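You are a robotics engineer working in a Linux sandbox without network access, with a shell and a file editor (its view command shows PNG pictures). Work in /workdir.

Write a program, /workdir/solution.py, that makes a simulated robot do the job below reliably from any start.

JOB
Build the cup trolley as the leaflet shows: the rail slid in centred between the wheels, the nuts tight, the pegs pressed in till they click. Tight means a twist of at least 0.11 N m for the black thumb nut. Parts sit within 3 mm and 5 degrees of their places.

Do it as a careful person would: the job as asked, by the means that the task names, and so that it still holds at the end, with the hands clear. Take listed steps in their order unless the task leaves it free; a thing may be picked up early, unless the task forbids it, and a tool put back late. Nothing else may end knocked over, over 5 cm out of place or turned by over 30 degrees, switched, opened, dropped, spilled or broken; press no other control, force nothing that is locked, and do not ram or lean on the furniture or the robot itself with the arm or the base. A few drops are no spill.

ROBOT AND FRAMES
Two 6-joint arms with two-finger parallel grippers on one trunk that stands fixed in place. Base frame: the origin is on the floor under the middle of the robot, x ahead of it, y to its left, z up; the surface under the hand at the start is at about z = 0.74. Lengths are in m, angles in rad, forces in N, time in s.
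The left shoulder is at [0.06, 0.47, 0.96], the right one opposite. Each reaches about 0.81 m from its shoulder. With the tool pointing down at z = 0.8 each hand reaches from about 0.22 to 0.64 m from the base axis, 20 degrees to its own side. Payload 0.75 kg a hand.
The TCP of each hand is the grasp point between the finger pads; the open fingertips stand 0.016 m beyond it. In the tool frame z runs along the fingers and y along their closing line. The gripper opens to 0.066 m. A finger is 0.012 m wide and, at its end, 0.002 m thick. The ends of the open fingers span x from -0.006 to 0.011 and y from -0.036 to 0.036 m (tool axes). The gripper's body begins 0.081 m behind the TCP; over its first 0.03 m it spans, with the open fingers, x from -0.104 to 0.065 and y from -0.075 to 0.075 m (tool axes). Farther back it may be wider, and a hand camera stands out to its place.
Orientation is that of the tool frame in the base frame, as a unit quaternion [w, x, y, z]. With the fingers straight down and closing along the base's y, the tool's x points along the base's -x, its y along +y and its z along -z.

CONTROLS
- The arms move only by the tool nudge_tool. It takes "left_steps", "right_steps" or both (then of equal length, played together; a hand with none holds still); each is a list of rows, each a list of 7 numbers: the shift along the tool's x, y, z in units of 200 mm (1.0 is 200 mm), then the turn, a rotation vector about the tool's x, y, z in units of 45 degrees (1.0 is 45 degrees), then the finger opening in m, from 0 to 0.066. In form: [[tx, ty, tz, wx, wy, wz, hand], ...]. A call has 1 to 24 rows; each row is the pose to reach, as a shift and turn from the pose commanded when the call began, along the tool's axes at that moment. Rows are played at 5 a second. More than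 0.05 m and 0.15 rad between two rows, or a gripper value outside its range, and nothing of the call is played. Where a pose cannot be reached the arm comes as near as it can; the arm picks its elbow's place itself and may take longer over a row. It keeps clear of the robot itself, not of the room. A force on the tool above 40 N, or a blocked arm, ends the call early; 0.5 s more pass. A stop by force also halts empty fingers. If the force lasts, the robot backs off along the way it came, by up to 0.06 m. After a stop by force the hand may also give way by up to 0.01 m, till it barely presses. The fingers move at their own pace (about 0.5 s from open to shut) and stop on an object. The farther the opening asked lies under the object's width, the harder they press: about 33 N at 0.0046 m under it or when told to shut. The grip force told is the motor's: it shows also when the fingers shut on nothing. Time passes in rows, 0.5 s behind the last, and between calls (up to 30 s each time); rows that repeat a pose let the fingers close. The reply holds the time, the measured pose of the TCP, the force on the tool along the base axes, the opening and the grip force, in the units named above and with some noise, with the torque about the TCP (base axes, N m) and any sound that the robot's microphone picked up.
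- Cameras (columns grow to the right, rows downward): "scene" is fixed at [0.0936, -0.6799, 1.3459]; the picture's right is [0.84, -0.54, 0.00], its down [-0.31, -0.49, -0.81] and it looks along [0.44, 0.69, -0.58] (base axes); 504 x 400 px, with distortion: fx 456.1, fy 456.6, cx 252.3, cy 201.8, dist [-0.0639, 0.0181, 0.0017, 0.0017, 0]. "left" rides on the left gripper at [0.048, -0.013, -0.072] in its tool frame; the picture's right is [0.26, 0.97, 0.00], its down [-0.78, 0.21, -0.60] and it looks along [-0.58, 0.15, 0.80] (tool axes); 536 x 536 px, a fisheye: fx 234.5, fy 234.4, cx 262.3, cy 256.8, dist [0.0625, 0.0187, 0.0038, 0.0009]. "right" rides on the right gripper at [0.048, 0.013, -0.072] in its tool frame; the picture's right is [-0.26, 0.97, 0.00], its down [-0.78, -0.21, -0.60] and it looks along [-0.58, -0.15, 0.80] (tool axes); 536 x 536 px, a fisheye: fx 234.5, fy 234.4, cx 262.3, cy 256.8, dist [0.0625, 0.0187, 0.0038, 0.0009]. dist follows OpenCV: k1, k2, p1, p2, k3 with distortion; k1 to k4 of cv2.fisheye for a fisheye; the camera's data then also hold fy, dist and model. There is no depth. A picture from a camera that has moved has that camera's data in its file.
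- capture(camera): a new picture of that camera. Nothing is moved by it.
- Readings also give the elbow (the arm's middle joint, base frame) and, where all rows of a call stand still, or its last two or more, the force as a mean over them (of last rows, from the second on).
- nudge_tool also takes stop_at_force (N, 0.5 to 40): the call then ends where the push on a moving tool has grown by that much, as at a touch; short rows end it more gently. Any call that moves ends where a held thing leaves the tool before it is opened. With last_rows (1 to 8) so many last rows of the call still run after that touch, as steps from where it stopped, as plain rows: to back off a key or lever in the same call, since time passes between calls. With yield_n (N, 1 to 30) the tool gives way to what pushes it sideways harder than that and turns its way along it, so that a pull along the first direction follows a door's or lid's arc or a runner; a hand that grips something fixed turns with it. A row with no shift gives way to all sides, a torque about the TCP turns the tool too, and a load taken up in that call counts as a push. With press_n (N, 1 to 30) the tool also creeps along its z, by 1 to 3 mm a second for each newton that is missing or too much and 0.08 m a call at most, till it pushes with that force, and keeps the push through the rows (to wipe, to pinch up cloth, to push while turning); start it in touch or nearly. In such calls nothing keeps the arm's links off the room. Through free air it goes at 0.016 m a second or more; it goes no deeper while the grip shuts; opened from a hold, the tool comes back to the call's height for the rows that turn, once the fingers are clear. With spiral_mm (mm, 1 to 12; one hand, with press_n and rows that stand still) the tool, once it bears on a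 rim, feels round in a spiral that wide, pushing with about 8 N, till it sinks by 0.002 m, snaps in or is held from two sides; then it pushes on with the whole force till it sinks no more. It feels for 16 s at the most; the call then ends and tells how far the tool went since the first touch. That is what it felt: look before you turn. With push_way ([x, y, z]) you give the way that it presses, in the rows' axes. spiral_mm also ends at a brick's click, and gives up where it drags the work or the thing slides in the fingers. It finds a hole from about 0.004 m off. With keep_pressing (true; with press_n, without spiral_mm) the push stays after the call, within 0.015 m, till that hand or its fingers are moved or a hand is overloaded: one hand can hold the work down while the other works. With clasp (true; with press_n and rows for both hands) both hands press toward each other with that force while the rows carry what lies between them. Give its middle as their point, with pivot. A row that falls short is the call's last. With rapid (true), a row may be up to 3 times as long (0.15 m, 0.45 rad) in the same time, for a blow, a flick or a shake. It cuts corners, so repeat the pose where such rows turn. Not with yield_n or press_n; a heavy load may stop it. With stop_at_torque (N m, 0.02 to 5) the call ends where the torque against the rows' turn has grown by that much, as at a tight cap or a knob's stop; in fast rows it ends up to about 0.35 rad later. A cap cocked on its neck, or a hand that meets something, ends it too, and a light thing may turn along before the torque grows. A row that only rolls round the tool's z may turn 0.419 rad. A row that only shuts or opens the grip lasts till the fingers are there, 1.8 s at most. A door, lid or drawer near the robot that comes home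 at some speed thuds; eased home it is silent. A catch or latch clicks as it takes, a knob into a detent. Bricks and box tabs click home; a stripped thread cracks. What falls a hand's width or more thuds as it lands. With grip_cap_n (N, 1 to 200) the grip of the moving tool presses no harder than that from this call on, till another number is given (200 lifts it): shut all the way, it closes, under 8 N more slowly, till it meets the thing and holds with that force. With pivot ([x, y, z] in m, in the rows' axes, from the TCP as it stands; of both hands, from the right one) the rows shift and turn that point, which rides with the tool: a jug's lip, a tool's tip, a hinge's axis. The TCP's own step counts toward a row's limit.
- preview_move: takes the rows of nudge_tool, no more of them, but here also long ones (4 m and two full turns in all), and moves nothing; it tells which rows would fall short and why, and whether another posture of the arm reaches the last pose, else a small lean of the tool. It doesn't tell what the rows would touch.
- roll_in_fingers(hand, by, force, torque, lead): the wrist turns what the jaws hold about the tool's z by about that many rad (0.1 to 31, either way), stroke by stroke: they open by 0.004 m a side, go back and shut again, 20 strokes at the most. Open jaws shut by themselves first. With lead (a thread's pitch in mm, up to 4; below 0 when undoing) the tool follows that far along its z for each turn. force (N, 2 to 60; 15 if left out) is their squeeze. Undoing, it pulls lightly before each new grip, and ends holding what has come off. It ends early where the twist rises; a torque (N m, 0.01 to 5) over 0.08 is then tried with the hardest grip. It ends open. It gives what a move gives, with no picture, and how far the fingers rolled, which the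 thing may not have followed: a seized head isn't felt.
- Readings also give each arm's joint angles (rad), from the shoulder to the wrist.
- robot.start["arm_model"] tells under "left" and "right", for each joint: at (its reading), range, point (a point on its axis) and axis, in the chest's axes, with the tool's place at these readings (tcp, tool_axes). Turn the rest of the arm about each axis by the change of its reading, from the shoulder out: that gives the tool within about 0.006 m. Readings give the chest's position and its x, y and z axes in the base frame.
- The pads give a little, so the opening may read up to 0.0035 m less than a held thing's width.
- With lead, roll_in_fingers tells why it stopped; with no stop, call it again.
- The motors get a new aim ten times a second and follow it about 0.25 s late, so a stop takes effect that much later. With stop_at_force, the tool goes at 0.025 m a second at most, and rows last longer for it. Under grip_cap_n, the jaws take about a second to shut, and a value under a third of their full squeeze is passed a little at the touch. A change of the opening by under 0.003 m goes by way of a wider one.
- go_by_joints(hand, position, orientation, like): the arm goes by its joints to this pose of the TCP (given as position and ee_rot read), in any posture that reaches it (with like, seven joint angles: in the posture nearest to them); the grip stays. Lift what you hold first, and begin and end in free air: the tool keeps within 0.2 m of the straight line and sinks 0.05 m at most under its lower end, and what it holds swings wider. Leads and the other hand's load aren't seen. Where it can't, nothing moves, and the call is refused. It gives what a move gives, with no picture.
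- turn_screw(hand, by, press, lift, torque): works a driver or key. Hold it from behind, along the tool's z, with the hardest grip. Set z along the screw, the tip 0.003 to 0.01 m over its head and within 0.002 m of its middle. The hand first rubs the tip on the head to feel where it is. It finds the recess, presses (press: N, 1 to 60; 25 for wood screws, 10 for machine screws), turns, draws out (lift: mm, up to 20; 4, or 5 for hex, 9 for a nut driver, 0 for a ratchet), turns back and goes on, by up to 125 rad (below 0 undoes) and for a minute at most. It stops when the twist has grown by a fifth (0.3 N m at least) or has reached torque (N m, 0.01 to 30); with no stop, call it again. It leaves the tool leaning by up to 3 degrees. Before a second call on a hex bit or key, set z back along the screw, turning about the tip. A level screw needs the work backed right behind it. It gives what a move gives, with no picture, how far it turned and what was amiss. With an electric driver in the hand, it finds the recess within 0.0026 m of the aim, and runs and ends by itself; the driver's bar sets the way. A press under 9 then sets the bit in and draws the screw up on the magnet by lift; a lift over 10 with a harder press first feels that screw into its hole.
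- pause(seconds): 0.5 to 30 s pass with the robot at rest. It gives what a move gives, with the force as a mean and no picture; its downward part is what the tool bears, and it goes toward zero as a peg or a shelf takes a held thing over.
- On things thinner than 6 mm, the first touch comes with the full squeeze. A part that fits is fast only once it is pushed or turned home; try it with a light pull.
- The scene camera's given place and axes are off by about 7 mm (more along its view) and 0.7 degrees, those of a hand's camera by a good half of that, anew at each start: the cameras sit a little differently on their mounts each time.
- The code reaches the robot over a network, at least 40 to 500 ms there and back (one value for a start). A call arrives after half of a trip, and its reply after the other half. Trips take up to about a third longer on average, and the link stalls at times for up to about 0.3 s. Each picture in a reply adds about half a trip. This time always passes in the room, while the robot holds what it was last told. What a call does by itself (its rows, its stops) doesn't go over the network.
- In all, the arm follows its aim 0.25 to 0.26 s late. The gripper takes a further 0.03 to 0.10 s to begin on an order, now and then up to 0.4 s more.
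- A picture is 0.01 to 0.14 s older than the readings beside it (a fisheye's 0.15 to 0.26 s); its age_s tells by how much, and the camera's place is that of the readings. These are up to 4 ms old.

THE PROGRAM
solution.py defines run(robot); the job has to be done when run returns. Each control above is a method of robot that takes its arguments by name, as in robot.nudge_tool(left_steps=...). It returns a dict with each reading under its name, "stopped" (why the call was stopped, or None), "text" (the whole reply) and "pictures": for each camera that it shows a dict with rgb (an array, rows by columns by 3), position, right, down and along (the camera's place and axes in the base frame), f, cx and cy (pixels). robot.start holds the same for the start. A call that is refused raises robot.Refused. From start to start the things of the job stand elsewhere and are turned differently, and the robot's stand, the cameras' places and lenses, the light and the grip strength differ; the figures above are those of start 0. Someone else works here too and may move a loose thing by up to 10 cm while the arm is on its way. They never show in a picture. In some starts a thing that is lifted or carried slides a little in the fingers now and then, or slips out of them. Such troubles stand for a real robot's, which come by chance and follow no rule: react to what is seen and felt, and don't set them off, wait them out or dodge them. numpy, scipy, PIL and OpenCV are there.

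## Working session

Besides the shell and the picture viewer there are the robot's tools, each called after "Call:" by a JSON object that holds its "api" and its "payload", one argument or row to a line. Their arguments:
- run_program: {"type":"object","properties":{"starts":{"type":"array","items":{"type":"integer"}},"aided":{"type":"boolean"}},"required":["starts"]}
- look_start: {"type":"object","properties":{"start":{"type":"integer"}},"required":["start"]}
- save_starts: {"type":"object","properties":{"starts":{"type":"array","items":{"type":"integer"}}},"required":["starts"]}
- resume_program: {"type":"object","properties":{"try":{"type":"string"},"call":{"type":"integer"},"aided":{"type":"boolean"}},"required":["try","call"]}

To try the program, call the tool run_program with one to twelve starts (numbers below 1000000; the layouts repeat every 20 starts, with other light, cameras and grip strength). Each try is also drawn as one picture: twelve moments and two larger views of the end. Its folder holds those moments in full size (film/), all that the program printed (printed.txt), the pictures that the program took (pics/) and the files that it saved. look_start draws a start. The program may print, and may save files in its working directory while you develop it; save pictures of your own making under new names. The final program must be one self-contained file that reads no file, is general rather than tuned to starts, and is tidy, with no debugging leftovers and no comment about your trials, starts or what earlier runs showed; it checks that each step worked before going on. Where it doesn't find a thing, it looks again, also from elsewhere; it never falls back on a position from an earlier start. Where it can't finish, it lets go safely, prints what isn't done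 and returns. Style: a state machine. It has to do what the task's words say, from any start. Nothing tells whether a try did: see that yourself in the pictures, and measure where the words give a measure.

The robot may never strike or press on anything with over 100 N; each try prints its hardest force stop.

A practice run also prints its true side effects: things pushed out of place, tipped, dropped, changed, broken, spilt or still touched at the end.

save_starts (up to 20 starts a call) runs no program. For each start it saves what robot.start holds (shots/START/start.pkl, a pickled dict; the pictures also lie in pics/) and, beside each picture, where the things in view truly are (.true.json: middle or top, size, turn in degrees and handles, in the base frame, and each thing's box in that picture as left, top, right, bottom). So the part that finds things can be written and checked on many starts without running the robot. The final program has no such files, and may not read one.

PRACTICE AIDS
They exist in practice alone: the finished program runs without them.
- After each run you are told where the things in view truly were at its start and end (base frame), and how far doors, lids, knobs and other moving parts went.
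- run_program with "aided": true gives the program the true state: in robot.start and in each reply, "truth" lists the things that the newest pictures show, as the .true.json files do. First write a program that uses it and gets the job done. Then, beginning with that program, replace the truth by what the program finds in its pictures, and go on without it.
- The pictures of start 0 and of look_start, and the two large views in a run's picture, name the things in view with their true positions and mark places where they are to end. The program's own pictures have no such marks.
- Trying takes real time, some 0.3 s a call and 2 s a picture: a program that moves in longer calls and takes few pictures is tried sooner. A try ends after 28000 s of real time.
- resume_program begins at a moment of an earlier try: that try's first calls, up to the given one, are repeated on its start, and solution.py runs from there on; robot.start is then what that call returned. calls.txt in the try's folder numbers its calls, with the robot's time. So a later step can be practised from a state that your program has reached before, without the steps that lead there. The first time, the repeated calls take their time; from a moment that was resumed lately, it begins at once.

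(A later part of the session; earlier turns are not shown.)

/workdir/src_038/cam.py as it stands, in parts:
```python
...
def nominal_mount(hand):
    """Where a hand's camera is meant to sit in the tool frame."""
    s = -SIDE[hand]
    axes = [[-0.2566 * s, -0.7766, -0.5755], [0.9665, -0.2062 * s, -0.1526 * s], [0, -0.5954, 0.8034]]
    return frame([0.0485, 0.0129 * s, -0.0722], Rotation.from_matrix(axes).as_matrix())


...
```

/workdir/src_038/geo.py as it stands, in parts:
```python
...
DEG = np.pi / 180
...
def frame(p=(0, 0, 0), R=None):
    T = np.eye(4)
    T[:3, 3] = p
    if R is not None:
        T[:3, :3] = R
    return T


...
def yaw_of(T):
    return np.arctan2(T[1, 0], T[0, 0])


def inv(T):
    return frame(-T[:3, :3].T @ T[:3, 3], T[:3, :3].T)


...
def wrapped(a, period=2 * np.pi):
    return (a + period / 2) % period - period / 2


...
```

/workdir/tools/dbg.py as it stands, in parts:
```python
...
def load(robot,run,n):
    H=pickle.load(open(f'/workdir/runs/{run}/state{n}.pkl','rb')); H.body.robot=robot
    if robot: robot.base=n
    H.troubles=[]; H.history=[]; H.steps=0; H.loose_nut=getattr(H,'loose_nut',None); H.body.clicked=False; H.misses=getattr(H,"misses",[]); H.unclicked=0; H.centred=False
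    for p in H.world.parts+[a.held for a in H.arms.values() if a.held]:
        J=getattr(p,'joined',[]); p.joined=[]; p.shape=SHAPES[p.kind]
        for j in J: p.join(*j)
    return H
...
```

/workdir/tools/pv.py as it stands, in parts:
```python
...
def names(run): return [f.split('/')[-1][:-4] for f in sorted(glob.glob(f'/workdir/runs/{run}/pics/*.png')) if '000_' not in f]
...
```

Call:
{"api": "run_program", "payload": {
  "starts": [143,146,148,151,153,154,155,157,158,159,165,179]
}}

```text
start 143: the program ran to its end; ended at 1446 s after 683 calls; force stops 0; side effects: none; picture: runs/038_start143/film.png
truly, at the start (base frame, m): black axle plate middle [0.494, 0.004, 0.768], turned -86.0 degrees; aluminium spacer middle [0.453, -0.11, 0.744], turned 146.0 degrees; white rail wheel middle [0.46, -0.163, 0.748], turned -81.0 degrees; aluminium spacer middle [0.379, -0.32, 0.744], turned -46.0 degrees; white rail wheel middle [0.479, -0.235, 0.748], turned -84.0 degrees; aluminium spacer middle [0.343, -0.227, 0.744], turned 129.0 degrees; white rail wheel middle [0.449, -0.324, 0.748], turned -118.0 degrees; aluminium spacer middle [0.362, 0.028, 0.744], turned -19.0 degrees; white rail wheel middle [0.544, -0.227, 0.748], turned -125.0 degrees; slotted aluminium rail middle [0.389, -0.15, 0.75], turned -93.0 degrees; blue trolley deck middle [0.517, 0.272, 0.752], turned 164.0 degrees; cork cup pad middle [0.268, -0.142, 0.748], turned 49.0 degrees; black thumb nut middle [0.404, 0.236, 0.747], turned -77.0 degrees; black thumb nut middle [0.291, 0.096, 0.747], turned -125.0 degrees; black thumb nut middle [0.299, 0.149, 0.747], turned -129.0 degrees; black thumb nut middle [0.434, 0.118, 0.747], turned -33.0 degrees
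truly, at the end (base frame, m): black axle plate middle [0.312, 0.052, 0.768], turned -74.0 degrees; white rail wheel middle [0.272, 0.099, 0.769], turned -44.0 degrees; aluminium spacer middle [0.302, -0.009, 0.756], turned -2.0 degrees; white rail wheel middle [0.352, 0.005, 0.769], turned -173.0 degrees; white rail wheel middle [0.302, -0.009, 0.769], turned 150.0 degrees; white rail wheel middle [0.322, 0.113, 0.769], turned -119.0 degrees; slotted aluminium rail middle [0.312, 0.052, 0.768], turned -74.0 degrees; blue trolley deck middle [0.312, 0.051, 0.79], turned 106.0 degrees; cork cup pad middle [0.312, 0.052, 0.799], turned 57.0 degrees; black thumb nut middle [0.352, 0.005, 0.797], turned -17.0 degrees; black thumb nut middle [0.302, -0.009, 0.797], turned -33.0 degrees; black thumb nut middle [0.322, 0.113, 0.797], turned -23.0 degrees; black thumb nut middle [0.272, 0.099, 0.797], turned 40.0 degrees; yellow cup peg middle [0.341, 0.022, 0.81], turned -124.0 degrees; yellow cup peg middle [0.322, 0.091, 0.811], turned -105.0 degrees; yellow cup peg middle [0.272, 0.04, 0.81], turned -166.0 degrees
clear: the spacer isn't where it was
the trolley is built

start 146: the program ran to its end; ended at 1356 s after 714 calls; force stops 0; side effects: none; picture: runs/038_start146/film.png
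truly, at the start (base frame, m): black axle plate middle [0.516, -0.092, 0.768], turned -102.0 degrees; aluminium spacer middle [0.399, -0.165, 0.744], turned -112.0 degrees; white rail wheel middle [0.517, -0.214, 0.748], turned -79.0 degrees; aluminium spacer middle [0.401, -0.122, 0.744], turned -112.0 degrees; white rail wheel middle [0.511, -0.272, 0.748], turned -82.0 degrees; aluminium spacer middle [0.355, -0.158, 0.744], turned 94.0 degrees; white rail wheel middle [0.493, -0.364, 0.748], turned -60.0 degrees; aluminium spacer middle [0.312, -0.107, 0.744], turned 59.0 degrees; white rail wheel middle [0.621, -0.216, 0.748], turned -79.0 degrees; slotted aluminium rail middle [0.376, -0.323, 0.75], turned -98.0 degrees; blue trolley deck middle [0.563, 0.164, 0.752], turned -80.0 degrees; cork cup pad middle [0.403, -0.05, 0.748], turned 27.0 degrees; black thumb nut middle [0.419, 0.175, 0.747], turned -82.0 degrees; black thumb nut middle [0.396, 0.12, 0.747], turned 138.0 degrees; black thumb nut middle [0.414, 0.074, 0.747], turned -76.0 degrees; black thumb nut middle [0.459, 0.093, 0.747], turned 114.0 degrees
truly, at the end (base frame, m): black axle plate middle [0.341, -0.079, 0.768], turned -63.0 degrees; white rail wheel middle [0.344, -0.14, 0.769], turned -55.0 degrees; aluminium spacer middle [0.293, -0.041, 0.756], turned -104.0 degrees; aluminium spacer middle [0.344, -0.14, 0.756], turned 93.0 degrees; white rail wheel middle [0.293, -0.041, 0.769], turned 36.0 degrees; white rail wheel middle [0.39, -0.117, 0.769], turned -180.0 degrees; slotted aluminium rail middle [0.341, -0.077, 0.768], turned -63.0 degrees; blue trolley deck middle [0.341, -0.079, 0.79], turned -63.0 degrees; cork cup pad middle [0.341, -0.08, 0.799], turned 15.0 degrees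; black thumb nut middle [0.293, -0.041, 0.797], turned 7.0 degrees; black thumb nut middle [0.339, -0.017, 0.797], turned -148.0 degrees; black thumb nut middle [0.344, -0.14, 0.797], turned 10.0 degrees; black thumb nut middle [0.39, -0.117, 0.797], turned -91.0 degrees; yellow cup peg middle [0.307, -0.057, 0.81], turned -53.0 degrees; yellow cup peg middle [0.339, -0.119, 0.81], turned -64.0 degrees; yellow cup peg middle [0.378, -0.06, 0.81], turned -131.0 degrees
the trolley is built

start 148: the program ran to its end; ended at 947 s after 358 calls; force stops 0; side effects: none; picture: runs/038_start148/film.png
truly, at the start (base frame, m): black axle plate middle [0.478, -0.096, 0.768], turned -90.0 degrees; aluminium spacer middle [0.557, -0.099, 0.744], turned -82.0 degrees; white rail wheel middle [0.568, -0.178, 0.748], turned -113.0 degrees; aluminium spacer middle [0.443, 0.012, 0.744], turned 57.0 degrees; white rail wheel middle [0.468, -0.319, 0.748], turned -87.0 degrees; aluminium spacer middle [0.293, -0.165, 0.744], turned 108.0 degrees; white rail wheel middle [0.529, -0.361, 0.748], turned -100.0 degrees; aluminium spacer middle [0.574, -0.281, 0.744], turned 84.0 degrees; white rail wheel middle [0.671, -0.167, 0.748], turned -88.0 degrees; slotted aluminium rail middle [0.335, -0.298, 0.75], turned -122.0 degrees; blue trolley deck middle [0.563, 0.125, 0.752], turned 5.0 degrees; cork cup pad middle [0.33, -0.095, 0.748], turned 40.0 degrees; black thumb nut middle [0.335, 0.219, 0.747], turned -120.0 degrees; black thumb nut middle [0.394, 0.155, 0.747], turned -105.0 degrees; black thumb nut middle [0.552, -0.011, 0.747], turned -92.0 degrees; black thumb nut middle [0.348, -0.024, 0.747], turned -110.0 degrees
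truly, at the end (base frame, m): black axle plate middle [0.337, -0.082, 0.768], turned -61.0 degrees; white rail wheel middle [0.341, -0.144, 0.769], turned -105.0 degrees; aluminium spacer middle [0.341, -0.143, 0.756], turned 55.0 degrees; white rail wheel middle [0.287, -0.046, 0.769], turned -49.0 degrees; aluminium spacer middle [0.287, -0.046, 0.756], turned 123.0 degrees; white rail wheel middle [0.332, -0.021, 0.769], turned -50.0 degrees; aluminium spacer middle [0.332, -0.021, 0.756], turned 151.0 degrees; white rail wheel middle [0.386, -0.119, 0.769], turned 47.0 degrees; slotted aluminium rail middle [0.334, -0.299, 0.75], turned -122.0 degrees; blue trolley deck middle [0.563, 0.125, 0.752], turned 5.0 degrees; cork cup pad middle [0.514, -0.241, 0.748], turned 10.0 degrees; black thumb nut middle [0.335, 0.219, 0.747], turned -120.0 degrees; black thumb nut middle [0.394, 0.155, 0.747], turned -105.0 degrees; black thumb nut middle [0.552, -0.011, 0.747], turned -92.0 degrees; black thumb nut middle [0.392, -0.342, 0.747], turned -141.0 degrees; yellow cup peg middle [0.346, 0.092, 0.774], turned -66.0 degrees
spacers: the spacer isn't where it was
rail: the rail slipped out of the fingers
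rail: no way to bring the rail
rail: no way to bring the rail
rail: no way to bring the rail
rail: no way to bring the rail
rail: no way to bring the rail
rail: no way to bring the rail
rail: no way to bring the rail
not done: 1 x rail, 1 x deck, 4 x nut, 1 x pad, 3 x peg, the last check of the rail

start 151: the program ran to its end; ended at 1332 s after 712 calls; force stops 0; side effects: none; picture: runs/038_start151/film.png
truly, at the start (base frame, m): black axle plate middle [0.429, 0.026, 0.768], turned -173.0 degrees; aluminium spacer middle [0.317, 0.101, 0.744], turned -87.0 degrees; white rail wheel middle [0.5, -0.123, 0.748], turned -78.0 degrees; aluminium spacer middle [0.372, -0.208, 0.744], turned -110.0 degrees; white rail wheel middle [0.436, -0.209, 0.748], turned -79.0 degrees; aluminium spacer middle [0.547, -0.041, 0.744], turned -177.0 degrees; white rail wheel middle [0.506, -0.299, 0.748], turned -128.0 degrees; aluminium spacer middle [0.566, -0.086, 0.744], turned 41.0 degrees; white rail wheel middle [0.559, -0.22, 0.748], turned -108.0 degrees; slotted aluminium rail middle [0.306, -0.216, 0.75], turned -94.0 degrees; blue trolley deck middle [0.539, 0.26, 0.752], turned -93.0 degrees; cork cup pad middle [0.402, -0.122, 0.748], turned -86.0 degrees; black thumb nut middle [0.443, 0.334, 0.747], turned -134.0 degrees; black thumb nut middle [0.529, 0.127, 0.747], turned -124.0 degrees; black thumb nut middle [0.359, 0.115, 0.747], turned 55.0 degrees; black thumb nut middle [0.428, 0.148, 0.747], turned -31.0 degrees
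truly, at the end (base frame, m): black axle plate middle [0.322, 0.051, 0.768], turned -95.0 degrees; aluminium spacer middle [0.301, 0.109, 0.756], turned -89.0 degrees; white rail wheel middle [0.344, -0.007, 0.769], turned -141.0 degrees; white rail wheel middle [0.292, -0.003, 0.769], turned -32.0 degrees; aluminium spacer middle [0.344, -0.007, 0.756], turned -156.0 degrees; white rail wheel middle [0.301, 0.109, 0.769], turned -59.0 degrees; aluminium spacer middle [0.292, -0.003, 0.756], turned 57.0 degrees; white rail wheel middle [0.353, 0.105, 0.769], turned -104.0 degrees; slotted aluminium rail middle [0.322, 0.05, 0.768], turned -95.0 degrees; blue trolley deck middle [0.322, 0.051, 0.79], turned -95.0 degrees; cork cup pad middle [0.322, 0.052, 0.799], turned -75.0 degrees; black thumb nut middle [0.352, 0.105, 0.797], turned -78.0 degrees; black thumb nut middle [0.344, -0.007, 0.797], turned -43.0 degrees; black thumb nut middle [0.301, 0.109, 0.797], turned 111.0 degrees; black thumb nut middle [0.292, -0.003, 0.797], turned 60.0 degrees; yellow cup peg middle [0.299, 0.017, 0.81], turned -126.0 degrees
pad: the pad doesn't lie on the deck
the trolley is built

start 153: the program ran to its end; ended at 1423 s after 729 calls; force stops 0; side effects: none; picture: runs/038_start153/film.png
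truly, at the start (base frame, m): black axle plate middle [0.483, -0.122, 0.768], turned -91.0 degrees; aluminium spacer middle [0.409, -0.238, 0.744], turned 144.0 degrees; white rail wheel middle [0.596, -0.184, 0.748], turned -113.0 degrees; aluminium spacer middle [0.283, -0.19, 0.744], turned -143.0 degrees; white rail wheel middle [0.53, -0.262, 0.748], turned -105.0 degrees; aluminium spacer middle [0.345, -0.449, 0.744], turned 90.0 degrees; white rail wheel middle [0.484, -0.404, 0.748], turned -60.0 degrees; aluminium spacer middle [0.415, -0.313, 0.744], turned -137.0 degrees; white rail wheel middle [0.507, -0.32, 0.748], turned -81.0 degrees; slotted aluminium rail middle [0.355, -0.298, 0.75], turned -88.0 degrees; blue trolley deck middle [0.567, 0.159, 0.752], turned 14.0 degrees; cork cup pad middle [0.336, 0.244, 0.748], turned -69.0 degrees; black thumb nut middle [0.358, 0.114, 0.747], turned -81.0 degrees; black thumb nut middle [0.546, -0.007, 0.747], turned -83.0 degrees; black thumb nut middle [0.441, 0.057, 0.747], turned -80.0 degrees; black thumb nut middle [0.378, -0.122, 0.747], turned -65.0 degrees
truly, at the end (base frame, m): black axle plate middle [0.4, 0.102, 0.768], turned -76.0 degrees; aluminium spacer middle [0.362, 0.15, 0.756], turned 92.0 degrees; white rail wheel middle [0.362, 0.15, 0.769], turned -67.0 degrees; white rail wheel middle [0.412, 0.162, 0.769], turned 23.0 degrees; aluminium spacer middle [0.388, 0.041, 0.756], turned -116.0 degrees; white rail wheel middle [0.388, 0.041, 0.769], turned -31.0 degrees; slotted aluminium rail middle [0.4, 0.101, 0.768], turned -76.0 degrees; blue trolley deck middle [0.4, 0.101, 0.79], turned -76.0 degrees; cork cup pad middle [0.4, 0.101, 0.799], turned -92.0 degrees; black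 thumb nut middle [0.362, 0.15, 0.797], turned 18.0 degrees; black thumb nut middle [0.438, 0.053, 0.797], turned 53.0 degrees; black thumb nut middle [0.412, 0.162, 0.797], turned 24.0 degrees; black thumb nut middle [0.388, 0.041, 0.797], turned 74.0 degrees; yellow cup peg middle [0.388, 0.061, 0.811], turned -23.0 degrees; yellow cup peg middle [0.44, 0.111, 0.81], turned 16.0 degrees; yellow cup peg middle [0.372, 0.131, 0.81], turned -42.0 degrees
the trolley is built

start 154: the program ran to its end; ended at 1198 s after 648 calls; force stops 0; side effects: none; picture: runs/038_start154/film.png
truly, at the start (base frame, m): black axle plate middle [0.477, -0.096, 0.768], turned -98.0 degrees; aluminium spacer middle [0.491, 0.031, 0.744], turned 118.0 degrees; white rail wheel middle [0.666, -0.081, 0.748], turned -69.0 degrees; aluminium spacer middle [0.599, -0.31, 0.744], turned 157.0 degrees; white rail wheel middle [0.504, -0.245, 0.748], turned -56.0 degrees; aluminium spacer middle [0.599, 0.051, 0.744], turned 39.0 degrees; white rail wheel middle [0.693, -0.287, 0.748], turned -89.0 degrees; aluminium spacer middle [0.616, -0.072, 0.744], turned -167.0 degrees; white rail wheel middle [0.615, -0.161, 0.748], turned -69.0 degrees; slotted aluminium rail middle [0.359, -0.229, 0.75], turned -98.0 degrees; blue trolley deck middle [0.617, 0.197, 0.752], turned -124.0 degrees; cork cup pad middle [0.418, 0.08, 0.748], turned -106.0 degrees; black thumb nut middle [0.424, 0.165, 0.747], turned 173.0 degrees; black thumb nut middle [0.455, 0.236, 0.747], turned -62.0 degrees; black thumb nut middle [0.556, 0.031, 0.747], turned 90.0 degrees; black thumb nut middle [0.366, -0.016, 0.747], turned 67.0 degrees
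truly, at the end (base frame, m): black axle plate middle [0.392, -0.015, 0.768], turned -76.0 degrees; white rail wheel middle [0.354, 0.033, 0.769], turned -13.0 degrees; aluminium spacer middle [0.38, -0.076, 0.756], turned 12.0 degrees; white rail wheel middle [0.38, -0.076, 0.769], turned 41.0 degrees; slotted aluminium rail middle [0.393, -0.016, 0.768], turned -76.0 degrees; blue trolley deck middle [0.392, -0.016, 0.79], turned -76.0 degrees; cork cup pad middle [0.393, -0.016, 0.799], turned -127.0 degrees; black thumb nut middle [0.354, 0.033, 0.797], turned -113.0 degrees; black thumb nut middle [0.404, 0.045, 0.797], turned 17.0 degrees; black thumb nut middle [0.431, -0.064, 0.797], turned -169.0 degrees; black thumb nut middle [0.381, -0.076, 0.797], turned 160.0 degrees; yellow cup peg middle [0.432, -0.006, 0.81], turned -45.0 degrees; yellow cup peg middle [0.381, -0.056, 0.81], turned -136.0 degrees; yellow cup peg middle [0.364, 0.014, 0.81], turned -93.0 degrees; new red seal middle [0.462, 0.385, 0.747], turned -90.0 degrees; small wooden peg block middle [0.381, 0.248, 0.747], turned -87.0 degrees
the trolley is built

start 155: the program ran to its end; ended at 1618 s after 731 calls; force stops 0; side effects: none; picture: runs/038_start155/film.png
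truly, at the start (base frame, m): black axle plate middle [0.589, -0.073, 0.768], turned 99.0 degrees; aluminium spacer middle [0.303, -0.005, 0.744], turned -170.0 degrees; white rail wheel middle [0.493, -0.126, 0.748], turned 49.0 degrees; aluminium spacer middle [0.554, -0.363, 0.744], turned -45.0 degrees; white rail wheel middle [0.453, -0.337, 0.748], turned -109.0 degrees; aluminium spacer middle [0.547, -0.435, 0.744], turned 33.0 degrees; white rail wheel middle [0.543, -0.3, 0.748], turned -102.0 degrees; aluminium spacer middle [0.31, -0.092, 0.744], turned -129.0 degrees; white rail wheel middle [0.58, -0.227, 0.748], turned -64.0 degrees; slotted aluminium rail middle [0.355, -0.246, 0.75], turned -118.0 degrees; blue trolley deck middle [0.575, 0.2, 0.752], turned -172.0 degrees; cork cup pad middle [0.371, -0.057, 0.748], turned -175.0 degrees; black thumb nut middle [0.523, 0.077, 0.747], turned -121.0 degrees; black thumb nut middle [0.386, 0.081, 0.747], turned -91.0 degrees; black thumb nut middle [0.444, 0.139, 0.747], turned -126.0 degrees; black thumb nut middle [0.5, 0.007, 0.747], turned -128.0 degrees
truly, at the end (base frame, m): black axle plate middle [0.354, -0.017, 0.768], turned 121.0 degrees; aluminium spacer middle [0.303, 0.018, 0.756], turned 178.0 degrees; white rail wheel middle [0.303, 0.018, 0.769], turned 58.0 degrees; aluminium spacer middle [0.36, -0.078, 0.756], turned -1.0 degrees; white rail wheel middle [0.36, -0.078, 0.769], turned -32.0 degrees; slotted aluminium rail middle [0.354, -0.017, 0.768], turned -59.0 degrees; blue trolley deck middle [0.354, -0.017, 0.79], turned 121.0 degrees; cork cup pad middle [0.354, -0.017, 0.799], turned -166.0 degrees; black thumb nut middle [0.347, 0.044, 0.797], turned 86.0 degrees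; black thumb nut middle [0.303, 0.018, 0.797], turned -52.0 degrees; black thumb nut middle [0.36, -0.078, 0.797], turned -28.0 degrees; yellow cup peg middle [0.39, -0.038, 0.81], turned -113.0 degrees; yellow cup peg middle [0.353, 0.023, 0.81], turned -91.0 degrees; yellow cup peg middle [0.319, -0.038, 0.81], turned -149.0 degrees; cracked chamber middle [0.352, 0.505, 0.764], turned -90.0 degrees; chrome chamber top middle [0.357, 0.415, 0.747], turned -90.0 degrees
set_plate: the plate isn't where it was put
the trolley is built

start 157: the program ran to its end; ended at 1293 s after 676 calls; force stops 0; side effects: none; picture: runs/038_start157/film.png
truly, at the start (base frame, m): black axle plate middle [0.438, -0.264, 0.768], turned -93.0 degrees; aluminium spacer middle [0.41, -0.38, 0.744], turned 55.0 degrees; white rail wheel middle [0.568, -0.143, 0.748], turned -124.0 degrees; aluminium spacer middle [0.422, -0.127, 0.744], turned -145.0 degrees; white rail wheel middle [0.482, -0.138, 0.748], turned -92.0 degrees; aluminium spacer middle [0.516, -0.303, 0.744], turned -151.0 degrees; white rail wheel middle [0.623, -0.345, 0.748], turned -104.0 degrees; aluminium spacer middle [0.502, -0.405, 0.744], turned 159.0 degrees; white rail wheel middle [0.53, -0.242, 0.748], turned -93.0 degrees; slotted aluminium rail middle [0.31, -0.312, 0.75], turned -83.0 degrees; blue trolley deck middle [0.563, 0.035, 0.752], turned -124.0 degrees; cork cup pad middle [0.355, -0.068, 0.748], turned 171.0 degrees; black thumb nut middle [0.439, 0.248, 0.747], turned -112.0 degrees; black thumb nut middle [0.445, 0.163, 0.747], turned -20.0 degrees; black thumb nut middle [0.425, 0.085, 0.747], turned -94.0 degrees; black thumb nut middle [0.422, -0.01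, 0.747], turned -80.0 degrees
truly, at the end (base frame, m): black axle plate middle [0.313, -0.086, 0.768], turned -71.0 degrees; white rail wheel middle [0.306, -0.147, 0.769], turned -62.0 degrees; white rail wheel middle [0.355, -0.131, 0.769], turned 136.0 degrees; slotted aluminium rail middle [0.313, -0.086, 0.768], turned -71.0 degrees; blue trolley deck middle [0.312, -0.086, 0.79], turned -71.0 degrees; cork cup pad middle [0.312, -0.086, 0.799], turned 160.0 degrees; black thumb nut middle [0.355, -0.131, 0.797], turned -45.0 degrees; black thumb nut middle [0.319, -0.025, 0.797], turned 58.0 degrees; black thumb nut middle [0.27, -0.041, 0.797], turned -6.0 degrees; black thumb nut middle [0.306, -0.147, 0.797], turned 28.0 degrees; yellow cup peg middle [0.281, -0.06, 0.81], turned -58.0 degrees; yellow cup peg middle [0.305, -0.126, 0.81], turned -77.0 degrees; yellow cup peg middle [0.351, -0.073, 0.81], turned -129.0 degrees; chrome chamber top middle [0.357, 0.415, 0.747], turned -90.0 degrees; new red seal middle [0.412, 0.335, 0.747], turned -90.0 degrees; new clear chamber middle [0.502, 0.33, 0.764], turned -90.0 degrees
the trolley is built

start 158: the program ran to its end; ended at 1460 s after 665 calls; force stops 0; side effects: none; picture: runs/038_start158/film.png
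truly, at the start (base frame, m): black axle plate middle [0.325, -0.029, 0.768], turned -169.0 degrees; aluminium spacer middle [0.36, -0.371, 0.744], turned -88.0 degrees; white rail wheel middle [0.415, -0.155, 0.748], turned -106.0 degrees; aluminium spacer middle [0.522, -0.269, 0.744], turned 62.0 degrees; white rail wheel middle [0.463, -0.236, 0.748], turned -66.0 degrees; aluminium spacer middle [0.443, -0.295, 0.744], turned -126.0 degrees; white rail wheel middle [0.552, -0.325, 0.748], turned -94.0 degrees; aluminium spacer middle [0.456, -0.078, 0.744], turned -31.0 degrees; white rail wheel middle [0.479, -0.165, 0.748], turned -63.0 degrees; slotted aluminium rail middle [0.318, -0.21, 0.75], turned -116.0 degrees; blue trolley deck middle [0.518, 0.131, 0.752], turned -96.0 degrees; cork cup pad middle [0.54, -0.077, 0.748], turned 56.0 degrees; black thumb nut middle [0.321, 0.285, 0.747], turned -68.0 degrees; black thumb nut middle [0.395, 0.239, 0.747], turned -82.0 degrees; black thumb nut middle [0.317, 0.094, 0.747], turned -107.0 degrees; black thumb nut middle [0.479, 0.023, 0.747], turned -156.0 degrees
truly, at the end (base frame, m): black axle plate middle [0.295, 0.029, 0.768], turned 137.0 degrees; aluminium spacer middle [0.237, 0.048, 0.756], turned -83.0 degrees; white rail wheel middle [0.272, 0.086, 0.769], turned -106.0 degrees; aluminium spacer middle [0.319, -0.028, 0.756], turned 97.0 degrees; white rail wheel middle [0.237, 0.048, 0.769], turned -69.0 degrees; white rail wheel middle [0.319, -0.028, 0.769], turned -37.0 degrees; slotted aluminium rail middle [0.295, 0.029, 0.768], turned -43.0 degrees; blue trolley deck middle [0.295, 0.029, 0.79], turned -43.0 degrees; cork cup pad middle [0.296, 0.029, 0.799], turned 86.0 degrees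; black thumb nut middle [0.272, 0.086, 0.797], turned 8.0 degrees; black thumb nut middle [0.319, -0.028, 0.797], turned -3.0 degrees; black thumb nut middle [0.237, 0.048, 0.797], turned -16.0 degrees; black thumb nut middle [0.354, 0.01, 0.797], turned -71.0 degrees; yellow cup peg middle [0.255, 0.038, 0.811], turned -45.0 degrees; yellow cup peg middle [0.308, -0.011, 0.81], turned -59.0 degrees; yellow cup peg middle [0.323, 0.059, 0.811], turned -137.0 degrees
spacers: the spacer isn't where it was
the trolley is built

start 159: the program ran to its end; ended at 867 s after 307 calls; force stops 0; side effects: none; picture: runs/038_start159/film.png
truly, at the start (base frame, m): black axle plate middle [0.514, -0.02, 0.768], turned -131.0 degrees; aluminium spacer middle [0.383, -0.004, 0.744], turned 16.0 degrees; white rail wheel middle [0.45, -0.165, 0.748], turned -74.0 degrees; aluminium spacer middle [0.237, 0.028, 0.744], turned 14.0 degrees; white rail wheel middle [0.407, -0.228, 0.748], turned 104.0 degrees; aluminium spacer middle [0.348, -0.097, 0.744], turned -56.0 degrees; white rail wheel middle [0.544, -0.265, 0.748], turned -61.0 degrees; aluminium spacer middle [0.578, -0.161, 0.744], turned 90.0 degrees; white rail wheel middle [0.52, -0.178, 0.748], turned -83.0 degrees; slotted aluminium rail middle [0.303, -0.223, 0.75], turned 89.0 degrees; blue trolley deck middle [0.504, 0.198, 0.752], turned 93.0 degrees; cork cup pad middle [0.269, -0.057, 0.748], turned 149.0 degrees; black thumb nut middle [0.287, 0.124, 0.747], turned -72.0 degrees; black thumb nut middle [0.353, 0.106, 0.747], turned -52.0 degrees; black thumb nut middle [0.286, 0.08, 0.747], turned -123.0 degrees; black thumb nut middle [0.338, -0.033, 0.747], turned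 -68.0 degrees
truly, at the end (base frame, m): black axle plate middle [0.519, -0.024, 0.768], turned -126.0 degrees; aluminium spacer middle [0.479, -0.242, 0.744], turned -17.0 degrees; white rail wheel middle [0.45, -0.165, 0.748], turned -74.0 degrees; aluminium spacer middle [0.237, 0.028, 0.744], turned 14.0 degrees; white rail wheel middle [0.407, -0.228, 0.748], turned 104.0 degrees; aluminium spacer middle [0.348, -0.097, 0.744], turned -56.0 degrees; white rail wheel middle [0.544, -0.265, 0.748], turned -61.0 degrees; aluminium spacer middle [0.578, -0.161, 0.744], turned 90.0 degrees; white rail wheel middle [0.52, -0.178, 0.748], turned -83.0 degrees; slotted aluminium rail middle [0.303, -0.223, 0.75], turned 89.0 degrees; blue trolley deck middle [0.504, 0.198, 0.752], turned 93.0 degrees; cork cup pad middle [0.497, -0.341, 0.748], turned 102.0 degrees; black thumb nut middle [0.287, 0.124, 0.747], turned -72.0 degrees; black thumb nut middle [0.261, 0.218, 0.747], turned -53.0 degrees; black thumb nut middle [0.286, 0.08, 0.747], turned -123.0 degrees; black thumb nut middle [0.399, 0.219, 0.747], turned -57.0 degrees
set_plate: the fingers missed the plate
set_plate: the fingers missed the plate
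set_plate: the fingers missed the plate
set_plate: the fingers missed the plate
set_plate: the fingers missed the plate
set_plate: the fingers missed the plate
set_plate: the fingers missed the plate
set_plate: the fingers missed the plate
not done: 4 x spacer, 4 x wheel, 1 x rail, 1 x deck, 4 x nut, 1 x pad, 3 x peg, the last check of the rail

start 165: the program ran to its end; ended at 1648 s after 716 calls; force stops 8, the hardest at 52 N; side effects: none; picture: runs/038_start165/film.png
truly, at the start (base frame, m): black axle plate middle [0.501, -0.038, 0.768], turned -48.0 degrees; aluminium spacer middle [0.343, -0.065, 0.744], turned 129.0 degrees; white rail wheel middle [0.493, -0.17, 0.748], turned -98.0 degrees; aluminium spacer middle [0.398, -0.217, 0.744], turned 9.0 degrees; white rail wheel middle [0.412, -0.272, 0.748], turned -146.0 degrees; aluminium spacer middle [0.371, 0.046, 0.744], turned 126.0 degrees; white rail wheel middle [0.566, -0.31, 0.748], turned -53.0 degrees; aluminium spacer middle [0.268, -0.076, 0.744], turned 115.0 degrees; white rail wheel middle [0.552, -0.22, 0.748], turned -83.0 degrees; slotted aluminium rail middle [0.313, -0.252, 0.75], turned -80.0 degrees; blue trolley deck middle [0.533, 0.235, 0.752], turned -106.0 degrees; cork cup pad middle [0.275, 0.215, 0.748], turned -168.0 degrees; black thumb nut middle [0.407, 0.294, 0.747], turned -125.0 degrees; black thumb nut middle [0.409, 0.225, 0.747], turned -89.0 degrees; black thumb nut middle [0.298, 0.025, 0.747], turned -89.0 degrees; black thumb nut middle [0.435, 0.11, 0.747], turned -122.0 degrees
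truly, at the end (base frame, m): black axle plate middle [0.358, -0.052, 0.768], turned -73.0 degrees; aluminium spacer middle [0.35, -0.113, 0.756], turned 86.0 degrees; white rail wheel middle [0.317, -0.006, 0.769], turned -86.0 degrees; white rail wheel middle [0.349, -0.113, 0.769], turned -31.0 degrees; white rail wheel middle [0.366, 0.009, 0.769], turned -82.0 degrees; slotted aluminium rail middle [0.354, -0.04, 0.768], turned -73.0 degrees; blue trolley deck middle [0.358, -0.052, 0.79], turned -73.0 degrees; cork cup pad middle [0.275, 0.215, 0.748], turned -168.0 degrees; black thumb nut middle [0.366, 0.009, 0.797], turned -53.0 degrees; black thumb nut middle [0.35, -0.113, 0.797], turned -35.0 degrees; black thumb nut middle [0.298, 0.025, 0.747], turned -89.0 degrees; black thumb nut middle [0.317, -0.006, 0.797], turned -41.0 degrees; yellow cup peg middle [0.279, 0.14, 0.774], turned -83.0 degrees; yellow cup peg middle [0.283, 0.108, 0.774], turned -83.0 degrees; yellow cup peg middle [0.287, 0.077, 0.774], turned -83.0 degrees; chrome chamber top middle [0.307, 0.465, 0.747], turned -90.0 degrees
nuts: the hand doesn't get to the nut
nuts: the hand doesn't get to the nut
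nuts: the hand doesn't get to the nut
nuts: the hand doesn't get to the nut
nuts: the hand doesn't get to the nut
nuts: the hand doesn't get to the nut
nuts: the hand doesn't get to the nut
nuts: the hand doesn't get to the nut
not done: 1 x nut, 1 x pad, 3 x peg, the last check of the rail

start 179: the program ran to its end; ended at 1291 s after 667 calls; force stops 0; side effects: none; picture: runs/038_start179/film.png
truly, at the start (base frame, m): black axle plate middle [0.514, -0.02, 0.768], turned -131.0 degrees; aluminium spacer middle [0.383, -0.004, 0.744], turned 16.0 degrees; white rail wheel middle [0.45, -0.165, 0.748], turned -74.0 degrees; aluminium spacer middle [0.237, 0.028, 0.744], turned 14.0 degrees; white rail wheel middle [0.407, -0.228, 0.748], turned 104.0 degrees; aluminium spacer middle [0.348, -0.097, 0.744], turned -56.0 degrees; white rail wheel middle [0.544, -0.265, 0.748], turned -61.0 degrees; aluminium spacer middle [0.578, -0.161, 0.744], turned 91.0 degrees; white rail wheel middle [0.52, -0.177, 0.748], turned -83.0 degrees; slotted aluminium rail middle [0.303, -0.223, 0.75], turned 89.0 degrees; blue trolley deck middle [0.504, 0.198, 0.752], turned 93.0 degrees; cork cup pad middle [0.269, -0.057, 0.748], turned 149.0 degrees; black thumb nut middle [0.286, 0.124, 0.747], turned -72.0 degrees; black thumb nut middle [0.353, 0.106, 0.747], turned -52.0 degrees; black thumb nut middle [0.286, 0.08, 0.747], turned -123.0 degrees; black thumb nut middle [0.338, -0.033, 0.747], turned -68.0 degrees
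truly, at the end (base frame, m): black axle plate middle [0.353, 0.061, 0.768], turned -100.0 degrees; aluminium spacer middle [0.318, 0.011, 0.756], turned 21.0 degrees; white rail wheel middle [0.369, 0.002, 0.769], turned -163.0 degrees; white rail wheel middle [0.318, 0.011, 0.769], turned 107.0 degrees; aluminium spacer middle [0.369, 0.002, 0.756], turned 124.0 degrees; slotted aluminium rail middle [0.353, 0.062, 0.768], turned 80.0 degrees; blue trolley deck middle [0.354, 0.061, 0.79], turned 80.0 degrees; cork cup pad middle [0.354, 0.061, 0.799], turned -156.0 degrees; black thumb nut middle [0.318, 0.011, 0.797], turned -33.0 degrees; black thumb nut middle [0.389, 0.112, 0.797], turned 46.0 degrees; black thumb nut middle [0.369, 0.002, 0.797], turned -50.0 degrees; black thumb nut middle [0.338, 0.121, 0.797], turned 49.0 degrees; yellow cup peg middle [0.368, 0.023, 0.81], turned -143.0 degrees; yellow cup peg middle [0.38, 0.092, 0.81], turned -133.0 degrees; yellow cup peg middle [0.314, 0.068, 0.81], turned -10.0 degrees; chrome chamber top middle [0.307, 0.465, 0.747], turned -90.0 degrees
spacers: the spacer isn't where it was
the trolley is built
```

```bash
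cd /workdir; head -5 runs/038_start165/calls.txt | cut -c1-250; grep -n -i "stop" runs/038_start165/calls.txt | cut -c1-250 | head -20; ls runs/038_start165/pics | tail -5
```

```text
1 3.0 s nudge_tool
2 3.9 s go_by_joints
3 7.6 s nudge_tool
4 7.8 s capture
5 11.3 s nudge_tool
760_left.png
762_left.json
762_left.png
766_right.json
766_right.png
```

View /workdir/runs/038_start165/film.png

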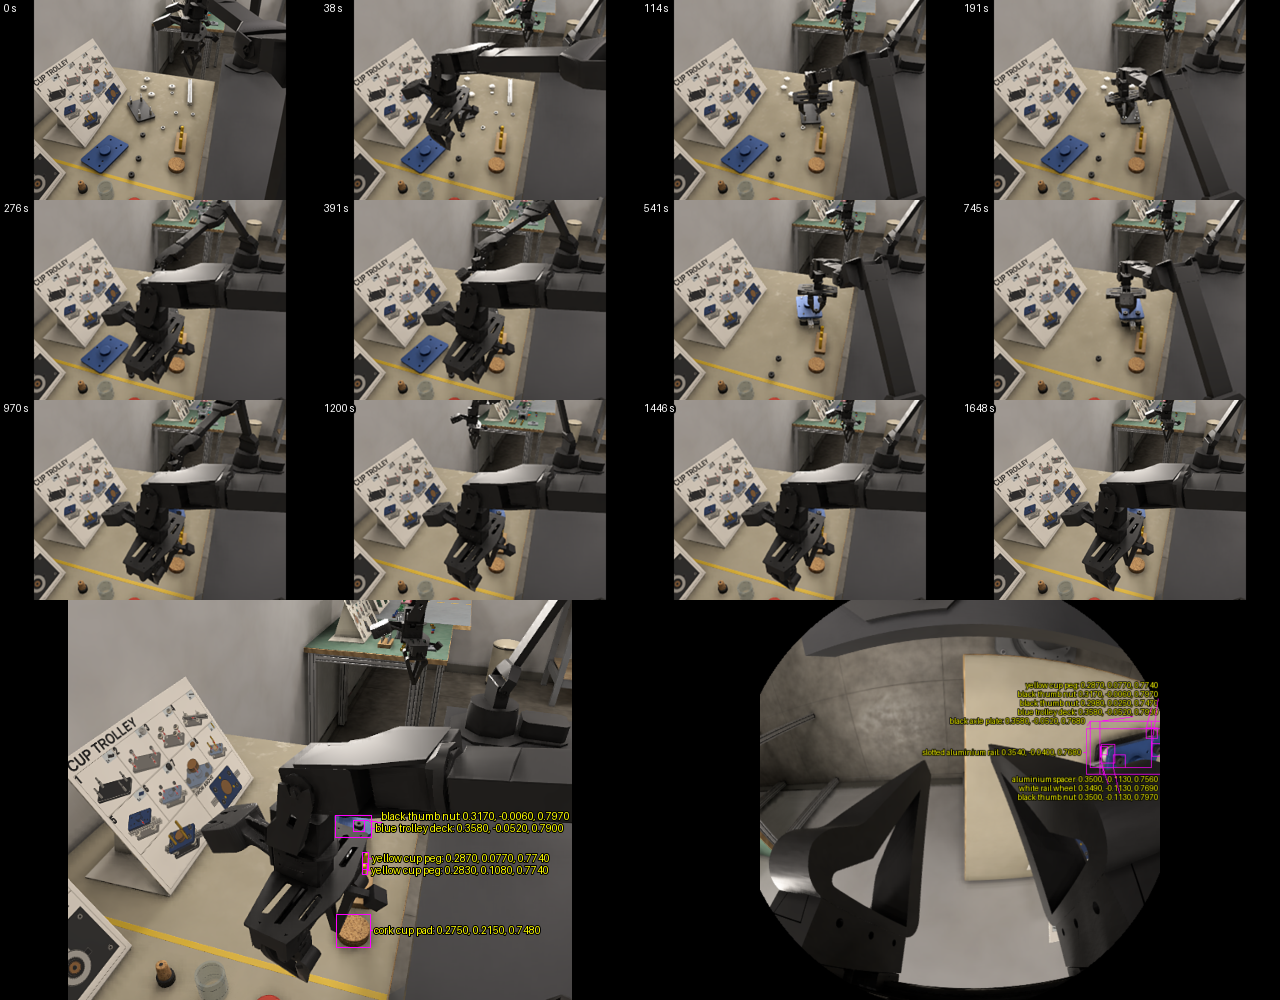

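```bash
cd /workdir; export PYTHONPATH=$PYTHONPATH:/workdir/tools; cat > tools/ps.py <<'EOF'
"""list a try's pictures with read tool poses"""
from pv import *
run=sys.argv[1]; N=names(run); a,b=(int(v) for v in sys.argv[2:4]) if len(sys.argv)>2 else (0,9999)
for n in N:
    if a<=int(n[:3])<=b:
        j=json.load(open(f'/workdir/runs/{run}/pics/{n}.json')); h=n.split('_')[1]
        T=frame(j['position'],np.array([j['right'],j['down'],j['along']]).T)@inv(nominal_mount(h))
        print(n,(T[:3,3]*1e3).round(),'tilt',round(np.arccos(min(1,-T[2,2]))/DEG),'head',round(wrapped(yaw_of(T)+np.pi)/DEG))
EOF
python3 tools/ps.py 038_start165 | awk '$4<900 || NR<3' | tr -s ' ' | cut -c1-70 | paste - - | head -70
```

```text
005_right [ 281. -329. 971.] tilt 0 head 77	007_right [ 371. -330. 970.] tilt 0 head 5
010_right [ 521. -290. 970.] tilt 5 head 21	012_right [ 502. -101. 971.] tilt 15 head 5
034_right [348. -66. 798.] tilt 4 head 47	045_right [ 260. -278. 799.] tilt 3 head 46
049_left [464. 2. 840.] tilt 18 head -49	052_left [465. 4. 799.] tilt 17 head -49
057_left [351. -5. 839.] tilt 18 head -71	061_right [274. -79. 798.] tilt 4 head 55
067_right [329. -16. 828.] tilt 5 head 65	077_right [331. -12. 813.] tilt 4 head 65
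081_left [373. 44. 798.] tilt 1 head -69	087_left [378. 2. 826.] tilt 1 head -56
098_left [380. 1. 818.] tilt 1 head -56	102_right [ 259. -279. 798.] tilt 2 head 46
110_right [ 369. -117. 825.] tilt 4 head 49	120_right [ 372. -118. 817.] tilt 4 head 48
122_right [ 403. -221. 798.] tilt 4 head 29	129_right [ 418. -104. 826.] tilt 5 head 49
141_right [ 422. -101. 813.] tilt 4 head 49	143_right [ 418. -273. 801.] tilt 4 head 25
149_right [332. -14. 829.] tilt 5 head 64	158_right [334. -14. 824.] tilt 4 head 65
160_right [ 556. -225. 804.] tilt 11 head 25	166_right [381. 1. 829.] tilt 10 head 49
174_right [385. -1. 826.] tilt 10 head 49	177_right [ 572. -314. 802.] tilt 5 head 20
184_right [ 373. -118. 829.] tilt 4 head 48	192_right [ 374. -118. 825.] tilt 4 head 49
194_right [ 499. -173. 802.] tilt 4 head 28	199_right [ 421. -101. 829.] tilt 5 head 49
208_right [ 425. -100. 827.] tilt 4 head 49	210_right [ 320. -292. 801.] tilt 3 head 97
214_right [ 323. -293. 762.] tilt 3 head 97	217_right [ 456. -281. 796.] tilt 4 head 108
220_right [ 452. -265. 783.] tilt 4 head 108	224_right [ 446. -248. 782.] tilt 4 head 108
227_right [ 413. -163. 782.] tilt 5 head 108	230_right [ 411. -147. 782.] tilt 3 head 108
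232_right [ 416. -157. 782.] tilt 4 head 108	236_right [ 407. -136. 783.] tilt 3 head 108
242_right [ 428. -181. 818.] tilt 14 head 109	248_right [ 414. -143. 818.] tilt 14 head 109
251_left [532. 236. 815.] tilt 18 head -76	254_left [533. 235. 772.] tilt 18 head -77
257_left [533. 236. 817.] tilt 18 head -77	260_left [407. 8. 838.] tilt 17 head -40
262_left [376. -49. 835.] tilt 17 head -41	267_left [374. -49. 811.] tilt 17 head -40
271_left [375. -50. 850.] tilt 17 head -40	273_left [436. 111. 801.] tilt 1 head -48
280_left [331. -5. 825.] tilt 1 head 83	287_left [330. -6. 811.] tilt 2 head 100
296_left [329. -5. 813.] tilt 1 head 100	304_left [328. -7. 815.] tilt 1 head 100
312_left [327. -5. 815.] tilt 1 head 100	319_left [326. -5. 813.] tilt 1 head 100
327_left [326. -6. 813.] tilt 1 head 100	342_left [324. -5. 811.] tilt 1 head 100
347_left [325. -6. 812.] tilt 1 head 100	355_left [406. 294. 800.] tilt 1 head -34
362_left [374. 17. 828.] tilt 1 head 88	368_left [373. 18. 815.] tilt 1 head 106
376_left [373. 17. 815.] tilt 1 head 106	382_left [373. 17. 814.] tilt 1 head 105
388_left [371. 17. 814.] tilt 1 head 105	395_left [371. 17. 814.] tilt 0 head 105
404_left [369. 17. 813.] tilt 1 head 105	422_left [368. 16. 812.] tilt 0 head 105
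428_left [367. 17. 812.] tilt 1 head 105	438_left [410. 225. 802.] tilt 10 head -43
448_left [257. -79. 802.] tilt 9 head -88	451_right [258. -83. 801.] tilt 4 head 46
459_right [ 364. -113. 829.] tilt 4 head -170	466_right [ 364. -110. 817.] tilt 4 head -154
473_right [ 365. -109. 815.] tilt 4 head -154	478_right [ 365. -110. 815.] tilt 4 head -154
486_right [ 364. -110. 814.] tilt 4 head -154	495_right [ 363. -111. 813.] tilt 4 head -154
503_right [ 362. -111. 814.] tilt 4 head -154	517_right [ 361. -110. 813.] tilt 5 head -154
523_right [ 359. -111. 811.] tilt 4 head -154	533_right [301. 23. 809.] tilt 5 head 71
543_right [ 271. -327. 970.] tilt 4 head 77	545_right [ 365. -328. 969.] tilt 5 head 4
547_right [ 518. -292. 970.] tilt 6 head 21	549_right [ 499. -107. 967.] tilt 12 head 5
567_right [303. 22. 810.] tilt 4 head 71	577_right [ 273. -326. 970.] tilt 5 head 77
579_right [ 364. -328. 970.] tilt 5 head 4	581_right [ 518. -292. 969.] tilt 6 head 21
583_right [ 497. -108. 968.] tilt 12 head 5	600_right [303. 20. 809.] tilt 4 head 71
610_right [ 273. -327. 968.] tilt 4 head 77	612_right [ 364. -329. 968.] tilt 4 head 4
615_right [ 519. -293. 969.] tilt 6 head 22	617_right [ 500. -107. 966.] tilt 12 head 5
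634_right [302. 23. 809.] tilt 4 head 71	644_right [ 273. -328. 970.] tilt 4 head 77
646_right [ 366. -328. 969.] tilt 4 head 4	648_right [ 519. -292. 967.] tilt 6 head 21
650_right [ 498. -105. 967.] tilt 12 head 5	667_right [302. 22. 809.] tilt 4 head 71
677_right [ 273. -327. 970.] tilt 5 head 76	679_right [ 366. -328. 969.] tilt 4 head 4
681_right [ 517. -293. 968.] tilt 6 head 21	683_right [ 497. -106. 966.] tilt 12 head 5
700_right [300. 21. 809.] tilt 4 head 71	710_right [ 271. -329. 967.] tilt 4 head 77
712_right [ 365. -329. 969.] tilt 5 head 3	714_right [ 516. -293. 968.] tilt 6 head 21
716_right [ 498. -106. 967.] tilt 12 head 5	733_right [303. 22. 809.] tilt 4 head 71
743_right [ 271. -329. 968.] tilt 4 head 77	745_right [ 365. -329. 968.] tilt 5 head 3
747_right [ 517. -294. 967.] tilt 6 head 21	749_right [ 498. -105. 966.] tilt 11 head 5
766_right [302. 21. 808.] tilt 4 head 71	
```

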